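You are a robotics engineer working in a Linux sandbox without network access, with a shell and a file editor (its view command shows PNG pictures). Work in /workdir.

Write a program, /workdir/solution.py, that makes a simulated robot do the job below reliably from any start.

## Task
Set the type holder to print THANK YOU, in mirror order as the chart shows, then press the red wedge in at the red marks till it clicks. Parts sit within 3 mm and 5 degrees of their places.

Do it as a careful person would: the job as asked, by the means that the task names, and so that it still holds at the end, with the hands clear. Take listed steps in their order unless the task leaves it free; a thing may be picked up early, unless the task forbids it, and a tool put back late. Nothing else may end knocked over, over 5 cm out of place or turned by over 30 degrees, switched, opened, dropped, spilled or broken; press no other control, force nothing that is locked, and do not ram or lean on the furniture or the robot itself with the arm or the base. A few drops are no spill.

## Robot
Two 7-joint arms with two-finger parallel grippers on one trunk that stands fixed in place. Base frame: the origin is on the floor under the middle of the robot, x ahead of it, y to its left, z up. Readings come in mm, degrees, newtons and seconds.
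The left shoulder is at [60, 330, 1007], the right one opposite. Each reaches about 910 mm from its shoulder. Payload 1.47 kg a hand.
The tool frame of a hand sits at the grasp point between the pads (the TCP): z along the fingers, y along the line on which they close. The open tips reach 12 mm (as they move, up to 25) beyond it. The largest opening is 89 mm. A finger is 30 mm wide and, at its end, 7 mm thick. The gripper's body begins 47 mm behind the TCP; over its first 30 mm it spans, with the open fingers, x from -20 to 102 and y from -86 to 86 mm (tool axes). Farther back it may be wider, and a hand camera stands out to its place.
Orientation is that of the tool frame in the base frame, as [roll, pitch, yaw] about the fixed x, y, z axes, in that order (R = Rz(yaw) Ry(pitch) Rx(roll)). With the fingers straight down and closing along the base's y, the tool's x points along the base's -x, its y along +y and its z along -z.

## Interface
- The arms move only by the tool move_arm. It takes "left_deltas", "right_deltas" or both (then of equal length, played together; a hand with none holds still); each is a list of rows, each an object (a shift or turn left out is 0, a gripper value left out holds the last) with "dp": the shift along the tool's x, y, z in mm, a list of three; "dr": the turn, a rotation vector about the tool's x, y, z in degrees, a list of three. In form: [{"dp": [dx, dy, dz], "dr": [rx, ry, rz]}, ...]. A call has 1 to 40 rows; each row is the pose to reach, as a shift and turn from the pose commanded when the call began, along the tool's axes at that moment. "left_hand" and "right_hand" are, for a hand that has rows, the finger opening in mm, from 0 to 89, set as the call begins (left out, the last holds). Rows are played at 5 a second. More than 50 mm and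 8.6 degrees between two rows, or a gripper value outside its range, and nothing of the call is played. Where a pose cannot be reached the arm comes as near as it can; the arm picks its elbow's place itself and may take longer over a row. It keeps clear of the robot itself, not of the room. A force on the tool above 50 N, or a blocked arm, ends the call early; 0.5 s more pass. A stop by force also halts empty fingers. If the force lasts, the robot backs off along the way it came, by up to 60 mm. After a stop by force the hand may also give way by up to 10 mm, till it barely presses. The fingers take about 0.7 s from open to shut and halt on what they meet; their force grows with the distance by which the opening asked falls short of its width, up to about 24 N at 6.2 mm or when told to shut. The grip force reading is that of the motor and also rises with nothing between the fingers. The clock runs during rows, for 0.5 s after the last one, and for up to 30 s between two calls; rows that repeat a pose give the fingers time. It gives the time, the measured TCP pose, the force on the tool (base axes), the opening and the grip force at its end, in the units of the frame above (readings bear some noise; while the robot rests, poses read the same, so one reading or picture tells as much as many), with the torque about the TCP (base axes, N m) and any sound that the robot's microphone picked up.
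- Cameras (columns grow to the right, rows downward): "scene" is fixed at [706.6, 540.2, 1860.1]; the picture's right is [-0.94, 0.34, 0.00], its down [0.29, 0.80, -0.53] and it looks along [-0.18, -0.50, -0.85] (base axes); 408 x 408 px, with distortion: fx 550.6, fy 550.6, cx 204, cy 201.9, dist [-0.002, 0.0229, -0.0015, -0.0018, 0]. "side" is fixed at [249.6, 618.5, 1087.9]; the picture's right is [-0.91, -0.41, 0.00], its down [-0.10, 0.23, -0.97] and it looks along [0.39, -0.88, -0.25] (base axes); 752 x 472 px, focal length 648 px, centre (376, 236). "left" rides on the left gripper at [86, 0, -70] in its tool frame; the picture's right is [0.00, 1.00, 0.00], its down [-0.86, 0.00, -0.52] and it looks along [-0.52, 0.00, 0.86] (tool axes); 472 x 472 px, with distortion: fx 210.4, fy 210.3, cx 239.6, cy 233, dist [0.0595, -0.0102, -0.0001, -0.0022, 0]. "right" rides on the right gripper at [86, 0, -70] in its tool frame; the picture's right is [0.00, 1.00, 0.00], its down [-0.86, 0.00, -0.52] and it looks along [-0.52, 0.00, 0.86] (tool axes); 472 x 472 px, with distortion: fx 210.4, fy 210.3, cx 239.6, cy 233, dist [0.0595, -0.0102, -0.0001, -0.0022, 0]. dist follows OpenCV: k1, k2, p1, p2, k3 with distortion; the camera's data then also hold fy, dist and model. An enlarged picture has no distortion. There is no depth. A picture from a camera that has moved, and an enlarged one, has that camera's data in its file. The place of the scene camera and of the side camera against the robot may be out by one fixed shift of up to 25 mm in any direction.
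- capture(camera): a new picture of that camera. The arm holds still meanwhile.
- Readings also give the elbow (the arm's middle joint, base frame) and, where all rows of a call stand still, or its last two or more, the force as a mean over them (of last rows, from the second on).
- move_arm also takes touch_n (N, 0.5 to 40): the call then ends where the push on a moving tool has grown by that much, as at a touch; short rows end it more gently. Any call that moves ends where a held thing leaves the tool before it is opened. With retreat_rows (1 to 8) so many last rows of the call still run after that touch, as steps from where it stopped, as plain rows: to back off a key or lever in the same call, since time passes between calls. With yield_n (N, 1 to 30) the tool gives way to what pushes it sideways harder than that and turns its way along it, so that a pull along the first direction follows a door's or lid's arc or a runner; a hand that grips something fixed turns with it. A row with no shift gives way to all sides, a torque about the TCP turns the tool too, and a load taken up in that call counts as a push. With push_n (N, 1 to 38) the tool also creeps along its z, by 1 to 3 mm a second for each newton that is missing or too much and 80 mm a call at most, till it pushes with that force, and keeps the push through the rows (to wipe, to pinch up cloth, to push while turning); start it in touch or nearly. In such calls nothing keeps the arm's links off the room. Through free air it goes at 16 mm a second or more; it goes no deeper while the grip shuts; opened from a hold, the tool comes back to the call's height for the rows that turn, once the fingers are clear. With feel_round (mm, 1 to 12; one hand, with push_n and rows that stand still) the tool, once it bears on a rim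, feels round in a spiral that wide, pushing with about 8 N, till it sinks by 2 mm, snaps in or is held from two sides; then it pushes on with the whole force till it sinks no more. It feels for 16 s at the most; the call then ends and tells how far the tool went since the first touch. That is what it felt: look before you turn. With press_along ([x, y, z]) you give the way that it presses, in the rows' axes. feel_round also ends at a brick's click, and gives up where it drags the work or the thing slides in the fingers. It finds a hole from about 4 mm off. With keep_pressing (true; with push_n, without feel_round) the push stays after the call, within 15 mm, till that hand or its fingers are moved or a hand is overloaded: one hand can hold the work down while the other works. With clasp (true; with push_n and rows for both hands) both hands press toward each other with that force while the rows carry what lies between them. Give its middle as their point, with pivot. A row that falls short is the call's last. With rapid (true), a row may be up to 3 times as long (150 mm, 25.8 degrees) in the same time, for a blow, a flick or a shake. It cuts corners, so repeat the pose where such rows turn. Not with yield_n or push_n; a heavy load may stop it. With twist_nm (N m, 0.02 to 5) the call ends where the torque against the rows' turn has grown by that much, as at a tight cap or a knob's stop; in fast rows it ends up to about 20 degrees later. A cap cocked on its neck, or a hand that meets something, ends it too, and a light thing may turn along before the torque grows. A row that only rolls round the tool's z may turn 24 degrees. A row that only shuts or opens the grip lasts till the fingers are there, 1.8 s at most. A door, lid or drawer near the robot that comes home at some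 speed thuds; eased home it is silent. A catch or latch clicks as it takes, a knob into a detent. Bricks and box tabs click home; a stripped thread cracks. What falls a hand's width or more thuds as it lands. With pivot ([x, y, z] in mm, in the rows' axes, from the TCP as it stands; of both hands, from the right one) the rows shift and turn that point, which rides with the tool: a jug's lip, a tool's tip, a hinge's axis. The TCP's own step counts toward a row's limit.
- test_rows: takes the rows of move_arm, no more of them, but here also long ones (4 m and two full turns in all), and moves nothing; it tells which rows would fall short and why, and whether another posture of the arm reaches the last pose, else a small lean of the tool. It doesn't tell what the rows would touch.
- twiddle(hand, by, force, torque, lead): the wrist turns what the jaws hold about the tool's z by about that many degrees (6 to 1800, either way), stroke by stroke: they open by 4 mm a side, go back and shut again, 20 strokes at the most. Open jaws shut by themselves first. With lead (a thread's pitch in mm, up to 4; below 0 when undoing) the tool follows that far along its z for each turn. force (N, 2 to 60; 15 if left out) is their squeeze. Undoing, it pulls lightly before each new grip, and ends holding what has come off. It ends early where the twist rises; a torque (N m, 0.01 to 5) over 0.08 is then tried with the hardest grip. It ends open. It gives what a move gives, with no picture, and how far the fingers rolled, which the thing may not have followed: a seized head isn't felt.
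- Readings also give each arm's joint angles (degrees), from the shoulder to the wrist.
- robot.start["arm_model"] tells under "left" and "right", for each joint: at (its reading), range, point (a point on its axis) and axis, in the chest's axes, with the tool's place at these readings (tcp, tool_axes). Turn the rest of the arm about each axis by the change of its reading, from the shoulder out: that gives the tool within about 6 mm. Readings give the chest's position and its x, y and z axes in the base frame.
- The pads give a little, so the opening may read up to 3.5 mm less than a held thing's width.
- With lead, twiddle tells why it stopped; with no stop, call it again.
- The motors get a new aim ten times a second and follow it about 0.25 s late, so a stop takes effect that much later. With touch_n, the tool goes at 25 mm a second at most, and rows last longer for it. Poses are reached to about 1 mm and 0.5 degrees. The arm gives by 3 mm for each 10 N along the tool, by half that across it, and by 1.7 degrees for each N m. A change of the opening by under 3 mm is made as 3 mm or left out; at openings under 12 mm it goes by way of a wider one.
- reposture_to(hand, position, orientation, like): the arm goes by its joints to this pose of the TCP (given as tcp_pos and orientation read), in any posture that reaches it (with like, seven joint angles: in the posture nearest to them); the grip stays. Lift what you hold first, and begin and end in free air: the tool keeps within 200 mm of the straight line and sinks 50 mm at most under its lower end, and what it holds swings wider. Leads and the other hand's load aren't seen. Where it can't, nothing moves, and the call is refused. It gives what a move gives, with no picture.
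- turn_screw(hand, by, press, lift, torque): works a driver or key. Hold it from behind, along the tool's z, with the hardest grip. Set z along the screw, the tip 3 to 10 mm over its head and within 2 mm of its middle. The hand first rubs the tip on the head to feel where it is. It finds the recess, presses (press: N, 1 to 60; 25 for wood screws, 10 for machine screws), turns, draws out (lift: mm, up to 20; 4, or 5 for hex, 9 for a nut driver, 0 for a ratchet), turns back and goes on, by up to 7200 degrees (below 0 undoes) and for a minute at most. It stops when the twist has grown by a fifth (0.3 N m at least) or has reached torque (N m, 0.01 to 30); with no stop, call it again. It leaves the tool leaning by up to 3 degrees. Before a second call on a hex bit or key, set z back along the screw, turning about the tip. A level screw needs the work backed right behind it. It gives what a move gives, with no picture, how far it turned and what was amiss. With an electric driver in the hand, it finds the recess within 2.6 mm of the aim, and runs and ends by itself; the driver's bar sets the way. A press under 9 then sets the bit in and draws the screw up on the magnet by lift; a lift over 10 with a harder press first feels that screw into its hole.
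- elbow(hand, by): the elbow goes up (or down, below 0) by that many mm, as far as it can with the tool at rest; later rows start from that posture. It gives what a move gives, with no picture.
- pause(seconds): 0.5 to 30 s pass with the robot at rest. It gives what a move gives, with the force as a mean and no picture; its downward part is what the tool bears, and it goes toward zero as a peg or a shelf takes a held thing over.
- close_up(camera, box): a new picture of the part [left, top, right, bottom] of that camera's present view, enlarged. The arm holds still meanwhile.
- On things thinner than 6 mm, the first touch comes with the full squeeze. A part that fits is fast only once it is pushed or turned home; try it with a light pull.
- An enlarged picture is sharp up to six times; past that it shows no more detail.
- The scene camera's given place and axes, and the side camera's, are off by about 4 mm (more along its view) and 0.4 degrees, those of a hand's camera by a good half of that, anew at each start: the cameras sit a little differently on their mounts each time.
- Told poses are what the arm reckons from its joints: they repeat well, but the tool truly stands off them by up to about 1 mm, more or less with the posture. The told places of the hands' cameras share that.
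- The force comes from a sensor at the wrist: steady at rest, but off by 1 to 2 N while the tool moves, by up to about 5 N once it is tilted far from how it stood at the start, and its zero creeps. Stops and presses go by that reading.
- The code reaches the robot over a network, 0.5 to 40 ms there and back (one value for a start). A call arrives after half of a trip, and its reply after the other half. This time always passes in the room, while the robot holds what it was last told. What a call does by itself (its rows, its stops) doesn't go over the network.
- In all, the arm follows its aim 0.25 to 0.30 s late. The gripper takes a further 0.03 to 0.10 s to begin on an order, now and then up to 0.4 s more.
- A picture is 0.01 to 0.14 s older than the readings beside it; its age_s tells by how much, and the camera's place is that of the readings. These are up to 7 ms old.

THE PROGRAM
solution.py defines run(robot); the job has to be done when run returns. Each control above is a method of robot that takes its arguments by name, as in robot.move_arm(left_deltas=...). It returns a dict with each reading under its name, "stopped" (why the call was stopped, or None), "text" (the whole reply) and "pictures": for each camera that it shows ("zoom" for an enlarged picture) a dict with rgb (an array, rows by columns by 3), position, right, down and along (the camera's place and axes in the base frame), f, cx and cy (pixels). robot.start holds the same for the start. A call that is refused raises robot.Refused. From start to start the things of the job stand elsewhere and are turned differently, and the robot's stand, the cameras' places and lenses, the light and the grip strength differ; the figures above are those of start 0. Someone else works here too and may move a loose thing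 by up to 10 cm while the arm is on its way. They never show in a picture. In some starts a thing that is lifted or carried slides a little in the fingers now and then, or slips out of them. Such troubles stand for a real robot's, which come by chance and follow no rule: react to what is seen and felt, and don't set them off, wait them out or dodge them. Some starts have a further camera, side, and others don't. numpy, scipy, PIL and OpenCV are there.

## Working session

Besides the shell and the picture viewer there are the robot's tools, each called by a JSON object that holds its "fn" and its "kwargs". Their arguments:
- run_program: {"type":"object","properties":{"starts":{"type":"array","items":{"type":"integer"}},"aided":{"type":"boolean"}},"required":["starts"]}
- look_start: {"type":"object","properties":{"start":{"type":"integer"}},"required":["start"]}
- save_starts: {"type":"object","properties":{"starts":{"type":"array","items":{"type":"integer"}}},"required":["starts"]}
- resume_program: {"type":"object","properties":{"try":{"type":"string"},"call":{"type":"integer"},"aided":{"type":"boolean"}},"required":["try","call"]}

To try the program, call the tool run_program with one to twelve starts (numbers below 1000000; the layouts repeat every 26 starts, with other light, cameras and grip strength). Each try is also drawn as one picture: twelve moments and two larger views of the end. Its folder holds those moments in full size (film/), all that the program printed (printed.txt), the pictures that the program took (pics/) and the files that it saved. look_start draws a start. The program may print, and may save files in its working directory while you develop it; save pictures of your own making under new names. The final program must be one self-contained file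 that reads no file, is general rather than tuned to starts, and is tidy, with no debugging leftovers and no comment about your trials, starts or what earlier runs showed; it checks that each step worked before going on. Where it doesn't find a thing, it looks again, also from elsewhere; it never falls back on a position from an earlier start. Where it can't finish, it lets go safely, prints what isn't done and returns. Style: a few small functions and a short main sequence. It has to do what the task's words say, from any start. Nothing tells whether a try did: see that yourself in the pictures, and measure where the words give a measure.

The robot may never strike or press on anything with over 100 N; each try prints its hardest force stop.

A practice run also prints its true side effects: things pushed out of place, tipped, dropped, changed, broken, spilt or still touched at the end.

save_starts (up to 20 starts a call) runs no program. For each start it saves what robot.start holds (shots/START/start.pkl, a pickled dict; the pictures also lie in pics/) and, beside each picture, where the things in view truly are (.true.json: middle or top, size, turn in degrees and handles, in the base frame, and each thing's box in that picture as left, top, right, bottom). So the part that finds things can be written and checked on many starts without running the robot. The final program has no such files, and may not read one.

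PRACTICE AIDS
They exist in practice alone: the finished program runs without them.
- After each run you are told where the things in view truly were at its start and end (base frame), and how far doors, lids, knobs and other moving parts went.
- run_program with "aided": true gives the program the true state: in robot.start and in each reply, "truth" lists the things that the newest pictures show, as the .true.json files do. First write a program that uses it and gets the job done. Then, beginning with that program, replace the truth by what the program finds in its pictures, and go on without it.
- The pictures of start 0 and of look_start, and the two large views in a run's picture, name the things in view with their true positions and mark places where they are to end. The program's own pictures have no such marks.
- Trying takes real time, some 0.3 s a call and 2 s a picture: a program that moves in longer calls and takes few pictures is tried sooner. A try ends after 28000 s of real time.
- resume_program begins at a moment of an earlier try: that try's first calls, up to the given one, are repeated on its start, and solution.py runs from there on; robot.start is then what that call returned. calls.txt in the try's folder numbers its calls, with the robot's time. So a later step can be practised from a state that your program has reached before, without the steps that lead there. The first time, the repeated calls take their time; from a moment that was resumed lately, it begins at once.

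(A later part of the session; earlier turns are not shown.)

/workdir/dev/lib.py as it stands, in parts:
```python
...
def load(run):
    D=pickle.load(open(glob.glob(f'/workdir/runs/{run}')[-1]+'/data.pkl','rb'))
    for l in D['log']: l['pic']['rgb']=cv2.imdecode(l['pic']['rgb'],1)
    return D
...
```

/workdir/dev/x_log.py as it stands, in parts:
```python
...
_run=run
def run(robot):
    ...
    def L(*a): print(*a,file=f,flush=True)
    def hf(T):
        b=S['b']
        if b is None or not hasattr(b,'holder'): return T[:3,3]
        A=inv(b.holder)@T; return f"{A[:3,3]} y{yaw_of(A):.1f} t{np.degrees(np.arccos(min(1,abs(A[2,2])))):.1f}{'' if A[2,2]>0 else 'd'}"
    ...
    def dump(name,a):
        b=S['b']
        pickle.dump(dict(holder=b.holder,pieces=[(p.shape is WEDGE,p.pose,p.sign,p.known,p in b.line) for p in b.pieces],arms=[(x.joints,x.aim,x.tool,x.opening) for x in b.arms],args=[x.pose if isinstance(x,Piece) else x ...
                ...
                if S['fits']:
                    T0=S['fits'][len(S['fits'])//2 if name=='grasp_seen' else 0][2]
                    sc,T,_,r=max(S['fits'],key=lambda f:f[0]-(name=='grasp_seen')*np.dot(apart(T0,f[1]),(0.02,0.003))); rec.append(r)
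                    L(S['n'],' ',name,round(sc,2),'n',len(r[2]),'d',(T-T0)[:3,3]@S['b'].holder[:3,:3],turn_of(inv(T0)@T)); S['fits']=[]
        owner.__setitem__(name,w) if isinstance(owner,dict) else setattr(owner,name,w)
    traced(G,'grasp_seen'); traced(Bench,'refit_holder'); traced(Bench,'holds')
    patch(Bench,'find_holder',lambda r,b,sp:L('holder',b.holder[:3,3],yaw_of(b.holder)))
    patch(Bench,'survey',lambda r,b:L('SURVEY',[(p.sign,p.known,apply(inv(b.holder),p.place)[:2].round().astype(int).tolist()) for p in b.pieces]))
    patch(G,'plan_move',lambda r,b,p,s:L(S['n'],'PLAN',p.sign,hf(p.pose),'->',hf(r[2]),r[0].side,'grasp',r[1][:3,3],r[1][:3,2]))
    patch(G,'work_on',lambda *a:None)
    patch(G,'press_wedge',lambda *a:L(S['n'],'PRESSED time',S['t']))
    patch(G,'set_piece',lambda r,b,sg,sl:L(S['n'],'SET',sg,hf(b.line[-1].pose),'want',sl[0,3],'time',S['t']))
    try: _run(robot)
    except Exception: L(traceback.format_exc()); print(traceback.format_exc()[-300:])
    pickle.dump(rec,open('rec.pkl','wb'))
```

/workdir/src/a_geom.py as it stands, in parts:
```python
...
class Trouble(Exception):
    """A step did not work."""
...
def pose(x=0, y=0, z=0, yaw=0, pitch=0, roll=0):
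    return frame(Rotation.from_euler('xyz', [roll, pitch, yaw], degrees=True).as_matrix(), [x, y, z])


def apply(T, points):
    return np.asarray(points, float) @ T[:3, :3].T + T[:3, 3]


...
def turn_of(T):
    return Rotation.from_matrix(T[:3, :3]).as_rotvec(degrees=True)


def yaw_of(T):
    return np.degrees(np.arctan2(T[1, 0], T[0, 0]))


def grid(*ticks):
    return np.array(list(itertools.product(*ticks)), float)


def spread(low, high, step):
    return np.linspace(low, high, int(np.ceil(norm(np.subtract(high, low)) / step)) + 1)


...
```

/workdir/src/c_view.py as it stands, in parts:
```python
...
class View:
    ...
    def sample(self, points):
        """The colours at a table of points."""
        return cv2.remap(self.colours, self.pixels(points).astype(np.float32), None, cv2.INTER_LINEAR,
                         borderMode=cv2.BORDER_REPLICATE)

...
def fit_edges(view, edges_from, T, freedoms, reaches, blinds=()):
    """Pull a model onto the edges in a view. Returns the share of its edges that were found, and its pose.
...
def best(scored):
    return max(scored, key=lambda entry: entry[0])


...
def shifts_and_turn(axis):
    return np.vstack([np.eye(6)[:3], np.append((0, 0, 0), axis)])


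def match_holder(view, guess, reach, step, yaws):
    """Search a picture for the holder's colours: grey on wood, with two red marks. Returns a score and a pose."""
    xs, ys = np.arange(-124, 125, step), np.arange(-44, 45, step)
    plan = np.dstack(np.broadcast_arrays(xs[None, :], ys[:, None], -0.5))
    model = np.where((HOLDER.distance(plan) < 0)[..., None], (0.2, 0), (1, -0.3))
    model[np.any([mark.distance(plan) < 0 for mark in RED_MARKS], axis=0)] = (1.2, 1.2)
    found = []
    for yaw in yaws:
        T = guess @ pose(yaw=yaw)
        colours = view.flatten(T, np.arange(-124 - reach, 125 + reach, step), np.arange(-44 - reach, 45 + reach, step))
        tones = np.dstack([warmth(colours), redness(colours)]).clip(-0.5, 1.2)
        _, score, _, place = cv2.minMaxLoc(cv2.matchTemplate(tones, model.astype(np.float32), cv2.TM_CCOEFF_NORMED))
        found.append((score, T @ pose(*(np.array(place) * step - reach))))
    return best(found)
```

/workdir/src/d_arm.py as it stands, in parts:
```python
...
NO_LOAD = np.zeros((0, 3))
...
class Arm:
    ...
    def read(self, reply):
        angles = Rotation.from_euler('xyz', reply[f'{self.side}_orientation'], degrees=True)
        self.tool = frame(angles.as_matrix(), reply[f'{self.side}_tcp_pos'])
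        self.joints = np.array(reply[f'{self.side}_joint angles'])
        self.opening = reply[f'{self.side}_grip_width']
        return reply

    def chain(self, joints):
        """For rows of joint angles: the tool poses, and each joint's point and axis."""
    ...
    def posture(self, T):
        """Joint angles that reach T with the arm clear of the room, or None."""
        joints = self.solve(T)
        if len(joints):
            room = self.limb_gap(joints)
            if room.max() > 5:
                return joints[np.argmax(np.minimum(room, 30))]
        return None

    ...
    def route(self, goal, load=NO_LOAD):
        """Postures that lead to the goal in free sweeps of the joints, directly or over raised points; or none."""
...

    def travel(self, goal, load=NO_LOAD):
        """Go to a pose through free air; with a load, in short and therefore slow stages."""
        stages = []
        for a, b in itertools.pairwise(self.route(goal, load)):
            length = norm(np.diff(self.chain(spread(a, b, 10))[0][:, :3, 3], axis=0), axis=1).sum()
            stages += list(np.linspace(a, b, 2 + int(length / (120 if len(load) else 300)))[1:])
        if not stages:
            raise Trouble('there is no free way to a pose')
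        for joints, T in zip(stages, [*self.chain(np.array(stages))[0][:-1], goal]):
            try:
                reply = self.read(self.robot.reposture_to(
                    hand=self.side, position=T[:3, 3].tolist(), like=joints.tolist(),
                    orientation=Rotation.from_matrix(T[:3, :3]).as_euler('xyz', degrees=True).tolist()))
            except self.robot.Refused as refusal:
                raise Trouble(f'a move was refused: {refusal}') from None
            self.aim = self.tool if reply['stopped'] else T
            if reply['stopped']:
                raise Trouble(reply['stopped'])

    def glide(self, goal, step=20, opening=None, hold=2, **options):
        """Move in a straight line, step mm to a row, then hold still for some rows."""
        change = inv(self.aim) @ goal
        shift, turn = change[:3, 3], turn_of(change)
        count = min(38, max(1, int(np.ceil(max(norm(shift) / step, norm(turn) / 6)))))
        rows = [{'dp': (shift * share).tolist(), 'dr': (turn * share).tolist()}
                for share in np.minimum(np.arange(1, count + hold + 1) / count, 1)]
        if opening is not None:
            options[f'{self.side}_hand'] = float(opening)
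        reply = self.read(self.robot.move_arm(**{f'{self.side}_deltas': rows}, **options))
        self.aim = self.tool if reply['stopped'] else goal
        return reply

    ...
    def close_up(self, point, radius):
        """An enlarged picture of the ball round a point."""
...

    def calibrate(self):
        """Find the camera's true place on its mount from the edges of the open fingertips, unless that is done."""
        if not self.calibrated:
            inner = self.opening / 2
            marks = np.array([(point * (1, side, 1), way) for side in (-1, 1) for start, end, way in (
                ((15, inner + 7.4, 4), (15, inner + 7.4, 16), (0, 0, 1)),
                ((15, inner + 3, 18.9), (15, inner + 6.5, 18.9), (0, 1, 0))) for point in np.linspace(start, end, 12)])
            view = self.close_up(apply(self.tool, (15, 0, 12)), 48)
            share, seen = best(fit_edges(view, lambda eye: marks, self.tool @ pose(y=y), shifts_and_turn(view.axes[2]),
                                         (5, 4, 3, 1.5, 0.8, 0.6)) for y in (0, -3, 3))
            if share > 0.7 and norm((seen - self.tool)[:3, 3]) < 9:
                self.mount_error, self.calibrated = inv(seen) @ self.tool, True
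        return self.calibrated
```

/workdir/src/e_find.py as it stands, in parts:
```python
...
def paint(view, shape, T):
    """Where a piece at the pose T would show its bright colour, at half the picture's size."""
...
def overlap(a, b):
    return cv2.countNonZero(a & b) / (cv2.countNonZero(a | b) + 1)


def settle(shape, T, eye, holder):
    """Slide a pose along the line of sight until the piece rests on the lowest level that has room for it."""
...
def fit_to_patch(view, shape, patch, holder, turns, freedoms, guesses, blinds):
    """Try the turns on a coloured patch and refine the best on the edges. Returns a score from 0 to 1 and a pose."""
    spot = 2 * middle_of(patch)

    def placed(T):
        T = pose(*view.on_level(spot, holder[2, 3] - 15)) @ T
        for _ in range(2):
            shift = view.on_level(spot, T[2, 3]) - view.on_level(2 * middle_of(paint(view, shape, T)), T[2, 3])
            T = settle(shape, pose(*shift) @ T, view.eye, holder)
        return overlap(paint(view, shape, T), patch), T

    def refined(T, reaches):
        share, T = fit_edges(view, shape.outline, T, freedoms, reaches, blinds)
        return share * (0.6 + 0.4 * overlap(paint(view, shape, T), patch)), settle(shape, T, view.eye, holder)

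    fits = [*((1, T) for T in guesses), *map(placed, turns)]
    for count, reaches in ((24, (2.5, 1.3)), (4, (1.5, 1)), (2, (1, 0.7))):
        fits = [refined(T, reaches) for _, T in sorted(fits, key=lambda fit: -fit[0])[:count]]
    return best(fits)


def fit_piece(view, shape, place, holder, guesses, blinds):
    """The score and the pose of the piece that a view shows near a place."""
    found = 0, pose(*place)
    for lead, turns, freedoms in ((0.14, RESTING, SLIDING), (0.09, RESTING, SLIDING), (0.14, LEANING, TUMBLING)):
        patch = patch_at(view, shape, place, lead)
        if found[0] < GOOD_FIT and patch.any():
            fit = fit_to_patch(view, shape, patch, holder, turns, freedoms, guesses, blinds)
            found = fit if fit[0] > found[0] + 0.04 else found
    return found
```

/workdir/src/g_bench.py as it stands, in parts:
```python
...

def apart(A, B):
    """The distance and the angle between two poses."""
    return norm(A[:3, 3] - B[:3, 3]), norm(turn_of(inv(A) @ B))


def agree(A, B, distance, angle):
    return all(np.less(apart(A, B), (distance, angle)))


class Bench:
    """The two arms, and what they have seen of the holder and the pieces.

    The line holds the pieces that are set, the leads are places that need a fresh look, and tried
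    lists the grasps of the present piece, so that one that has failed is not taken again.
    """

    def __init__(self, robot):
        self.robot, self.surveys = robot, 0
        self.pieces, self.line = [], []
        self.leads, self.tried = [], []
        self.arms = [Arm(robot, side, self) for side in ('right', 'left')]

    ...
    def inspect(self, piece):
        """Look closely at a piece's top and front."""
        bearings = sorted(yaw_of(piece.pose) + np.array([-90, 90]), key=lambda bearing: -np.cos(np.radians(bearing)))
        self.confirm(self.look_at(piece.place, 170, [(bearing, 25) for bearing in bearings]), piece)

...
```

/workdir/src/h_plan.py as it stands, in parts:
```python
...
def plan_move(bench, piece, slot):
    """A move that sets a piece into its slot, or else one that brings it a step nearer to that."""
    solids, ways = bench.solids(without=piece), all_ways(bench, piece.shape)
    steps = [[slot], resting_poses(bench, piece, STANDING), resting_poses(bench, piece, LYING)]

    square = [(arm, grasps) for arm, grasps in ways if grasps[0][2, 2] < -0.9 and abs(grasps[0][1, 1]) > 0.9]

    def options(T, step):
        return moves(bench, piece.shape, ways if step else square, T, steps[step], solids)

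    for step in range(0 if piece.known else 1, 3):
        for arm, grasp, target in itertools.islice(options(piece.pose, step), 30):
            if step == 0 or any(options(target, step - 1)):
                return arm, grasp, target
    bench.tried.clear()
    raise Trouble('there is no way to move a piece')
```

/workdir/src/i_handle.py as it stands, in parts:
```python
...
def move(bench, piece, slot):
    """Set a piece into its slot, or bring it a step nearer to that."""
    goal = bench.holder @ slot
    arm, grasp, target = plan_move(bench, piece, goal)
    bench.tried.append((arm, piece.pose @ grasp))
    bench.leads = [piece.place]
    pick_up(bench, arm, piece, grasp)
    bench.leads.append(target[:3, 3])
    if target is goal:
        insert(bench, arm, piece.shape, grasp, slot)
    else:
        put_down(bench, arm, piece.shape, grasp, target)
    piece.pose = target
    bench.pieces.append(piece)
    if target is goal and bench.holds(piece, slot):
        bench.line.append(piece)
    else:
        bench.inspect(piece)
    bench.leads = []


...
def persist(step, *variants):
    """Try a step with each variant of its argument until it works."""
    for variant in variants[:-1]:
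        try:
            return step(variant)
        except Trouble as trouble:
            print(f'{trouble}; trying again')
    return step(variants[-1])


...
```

{"fn": "resume_program", "kwargs": {"try": "018_start55", "call": 537}}

```text
start 55: the program ran to its end; ended at 870 s after 26 calls; force stops 0; side effects: ts wedge is still touched; picture: runs/020_start55/film.png
truly, at the start (base frame, mm): flower block middle [641.0, -487.0, 753.0], turned -166.0 degrees; letter u block middle [525.0, 109.0, 753.0], turned -138.0 degrees; letter o block middle [576.0, -104.0, 762.0], turned -35.0 degrees; letter y block middle [777.0, 3.0, 762.0], turned -105.0 degrees; heart block middle [533.0, -307.0, 748.0], turned -70.0 degrees; letter k block middle [537.0, -161.0, 753.0], turned -98.0 degrees; letter n block middle [526.0, -425.0, 753.0], turned 103.0 degrees; letter a block middle [687.0, 81.0, 762.0], turned -112.0 degrees; letter h block middle [770.0, -365.0, 762.0], turned -105.0 degrees; letter t block middle [559.0, 20.0, 762.0], turned -159.0 degrees; flower block middle [699.0, -424.0, 762.0], turned 12.0 degrees; red wedge middle [580.0, -249.0, 755.0], turned -176.0 degrees; letter s block middle [646.0, 1.0, 762.0], turned -90.0 degrees; letter e block middle [646.0, 97.0, 762.0], turned -90.0 degrees; type holder middle [631.0, -155.0, 761.0], turned -90.0 degrees; cream washer middle [542.0, 210.0, 758.0], turned -90.0 degrees
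truly, at the end (base frame, mm): flower block middle [631.0, -227.0, 776.0], turned -90.0 degrees; letter u block middle [631.0, -84.0, 776.0], turned -90.0 degrees; letter o block middle [631.0, -100.0, 776.0], turned -90.0 degrees; letter y block middle [631.0, -116.0, 776.0], turned -90.0 degrees; heart block middle [631.0, -132.0, 776.0], turned -90.0 degrees; letter k block middle [631.0, -148.0, 776.0], turned -90.0 degrees; letter n block middle [631.0, -164.0, 776.0], turned -90.0 degrees; letter a block middle [631.0, -180.0, 776.0], turned -90.0 degrees; letter h block middle [631.0, -196.0, 776.0], turned -90.0 degrees; letter t block middle [631.0, -212.0, 776.0], turned -90.0 degrees; flower block middle [631.0, -68.0, 776.0], turned 90.0 degrees; red wedge middle [581.0, -314.0, 800.0], turned 90.0 degrees; type holder middle [631.0, -155.0, 761.0], turned -90.0 degrees; type board middle [676.0, -155.0, 747.0], turned -90.0 degrees; type chart middle [751.0, -155.0, 790.0], turned -90.0 degrees; spacer strip middle [528.0, 399.0, 758.0], turned -90.0 degrees
g0.15 ok 0 back ok 0
g0.3 ok 1 back ok 0
g0.5 ok 0 back ok 1
g0.75 ok 0 back ok 1
g1 REF back 
j7-30 ok 0 back ok 1
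j7-90 ok 1 back ok 1
j7-190 REF back 
nat ok 1 back ok 0
['ok 0', 'ok 1', 'ok 2', 'ok 0', 'ok 2', 'ok 0', 'ok 0', 'ok 0', 'ok 0', 'ok 0']
```

```bash
cd /workdir; export OMP_NUM_THREADS=1; cat > dev/ed.py <<'E'
def sub(f,a,b):
    f='/workdir/'+f; s=open(f).read(); assert s.count(a)==1,(f,a,s.count(a)); open(f,'w').write(s.replace(a,b))
def between(f,a,b,new):
    f='/workdir/'+f; s=open(f).read(); i=s.index(a); j=s.index(b,i+1) if b else len(s); open(f,'w').write(s[:i]+new+s[j:])
E
python3 - <<'E'
exec(open('dev/ed.py').read())
between('src/d_arm.py',"    def travel(","    def glide(",'''    def sweep(self, joints, T=None, halvings=3):
        """Turn the joints to a posture, which gives the pose T; by halves if that is refused."""
        T = self.chain(joints[None])[0][0] if T is None else T
        try:
            reply = self.read(self.robot.reposture_to(
                hand=self.side, position=T[:3, 3].tolist(), like=joints.tolist(),
                orientation=Rotation.from_matrix(T[:3, :3]).as_euler('xyz', degrees=True).tolist()))
        except self.robot.Refused as refusal:
            if not halvings:
                raise Trouble(f'a move was refused: {refusal}') from None
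            self.sweep((self.joints + joints) / 2, None, halvings - 1)
            return self.sweep(joints, T, halvings - 1)
        self.aim = self.tool if reply['stopped'] else T
        if reply['stopped']:
            raise Trouble(reply['stopped'])

    def travel(self, goal, load=NO_LOAD):
        """Go to a pose through free air; with a load, in short and therefore slow stages."""
        stages = []
        for a, b in itertools.pairwise(self.route(goal, load)):
            length = norm(np.diff(self.chain(spread(a, b, 10))[0][:, :3, 3], axis=0), axis=1).sum()
            stages += list(np.linspace(a, b, 2 + int(length / (120 if len(load) else 300)))[1:])
        if not stages:
            raise Trouble('there is no free way to a pose')
        for joints in stages[:-1]:
            self.sweep(joints)
        self.sweep(stages[-1], goal)

''')
between('src/d_arm.py',"    def calibrate(",None,'''    def calibrate(self):
        """Find the camera's true place on its mount from the open fingertips, which must show dark on bright."""
        if not self.calibrated:
            inner = self.opening / 2
            marks = np.array([np.array([point, way, outward]) * (1, side, 1) for start, end, way, outward in (
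                ((15, inner + 7.4, 4), (15, inner + 7.4, 16), (0, 0, 1), (0, 1, 0)),
                ((15, inner + 3, 18.9), (15, inner + 6.5, 18.9), (0, 1, 0), (0, 0, 1)))
                for point in np.linspace(start, end, 12) for side in (-1, 1)])
            view = self.close_up(apply(self.tool, (15, 0, 12)), 48)
            share, seen = best(fit_edges(view, lambda eye: marks, self.tool @ pose(y=y), shifts_and_turn(view.axes[2]),
                                         (5, 4, 3, 1.5, 0.8, 0.6)) for y in (0, -3, 3))
            inside, outside = view.sample(apply(seen, [marks[:, 0] - marks[:, 2], marks[:, 0] + marks[:, 2]])).mean(-1)
            if share > 0.96 and (outside - inside).min() > 0.3 and agree(seen, self.tool, 10, 0.9):
                self.mount_error, self.calibrated = inv(seen) @ self.tool, True
        return self.calibrated
''')
between('src/g_bench.py',"def apart(","class Bench","")
sub('src/a_geom.py',"def grid(",'''def apart(A, B):
    """The distance and the angle between two poses."""
    return norm(A[:3, 3] - B[:3, 3]), norm(turn_of(inv(A) @ B))


def agree(A, B, distance, angle):
    return all(np.less(apart(A, B), (distance, angle)))


def grid(''')
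sub('src/e_find.py','''        return share * (0.6 + 0.4 * overlap(paint(view, shape, T), patch)), settle(shape, T, view.eye, holder)
''','''        score, T = share * (0.6 + 0.4 * overlap(paint(view, shape, T), patch)), settle(shape, T, view.eye, holder)
        return score + 0.12 * any(agree(guess, T @ pose(yaw=yaw), 5, 5) for guess in guesses for yaw in (0, 180)), T
''')
sub('src/e_find.py','''Returns a score from 0 to 1 and a pose."""''','''Returns a score and a pose.

    A pose counts for more if it agrees with one of the guesses, which come from other views.
    """''')
sub('src/e_find.py',"found[0] + 0.04","found[0] + 0.08")
sub('src/g_bench.py',"self.robot, self.surveys = robot, 0","self.robot, self.surveys, self.inspections = robot, 0, 0")
sub('src/g_bench.py','''        """Look closely at a piece's top and front."""
        bearings = sorted(yaw_of(piece.pose) + np.array([-90, 90]), key=lambda bearing: -np.cos(np.radians(bearing)))
''','''        """Look closely at a piece's top and front, each time from another angle."""
        self.inspections += 1
        bearings = sorted(yaw_of(piece.pose) + np.array([-90, 90]) + 30 * (self.inspections % 3 - 1),
                          key=lambda bearing: -np.cos(np.radians(bearing)))
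''')
sub('src/h_plan.py','''    bench.tried.clear()
    raise Trouble('there is no way to move a piece')''','''    return None''')
sub('src/h_plan.py','''or else one that brings it a step nearer to that."""''','''or else one that brings it a step nearer to that; or None."""''')
sub('src/i_handle.py','''    arm, grasp, target = plan_move(bench, piece, goal)
''','''    plan = plan_move(bench, piece, goal)
    if not plan:
        bench.tried = []
        bench.inspect(piece)
        raise Trouble('there is no way to move a piece')
    arm, grasp, target = plan
''')
sub('dev/x_log.py',"lambda r,b,p,s:L(S['n'],'PLAN'","lambda r,b,p,s:(L(S['n'],'NOPLAN',p.sign,hf(p.pose)),dump('noplan',(p,s))) if r is None else L(S['n'],'PLAN'")
sub('dev/x_log.py',"    try: _run(robot)\n","    G['print']=lambda *a:L('>>',*a) if not str(a[0]).startswith(('The line','Not done','The hands')) else __import__('builtins').print(str(a[0])[:70])\n    try: _run(robot)\n")
sub('dev/x_log.py',"print(traceback.format_exc()[-300:])","__import__('builtins').print(traceback.format_exc()[-300:])")
E
cat > dev/sum.py <<'E'
# sum.py RUNPREFIX : digest of the logs
import sys,glob,re,collections
for d in sorted(glob.glob('/workdir/runs/'+sys.argv[1]+'*'),key=lambda d:(d[:17],int(d.split('start')[1]))):
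    try: L=open(d+'/log.txt').read().split('\n')
    except OSError: continue
    s=int(d.split('start')[1]); n=sum(' SET ' in l for l in L); t=[l.split()[-1] for l in L if 'PRESSED' in l]
    print(f"== {d[14:]} L{s%26} set {n} plans {sum(' PLAN ' in l for l in L)} surveys {sum(l.startswith('SURVEY') for l in L)} pressed {t} calF {sum(l.startswith('cal') and 'False' in l for l in L)}")
    ev=[l[:110] for l in L if '!! work_on' in l or 'NOPLAN' in l or 'Error' in l or 'trying again' in l or '!! set_piece' in l]
    ev+=[l.split()[0]+' '+l[l.index('HEARD'):] for l in L if 'HEARD' in l and 'snap' not in l]
    for l in ev[:int(sys.argv[2]) if len(sys.argv)>2 else 8]: print('    ',l.replace('!! work_on ',''))
E
bash dev/build.sh dev/x_log.py
```

```text
1200 solution.py
```

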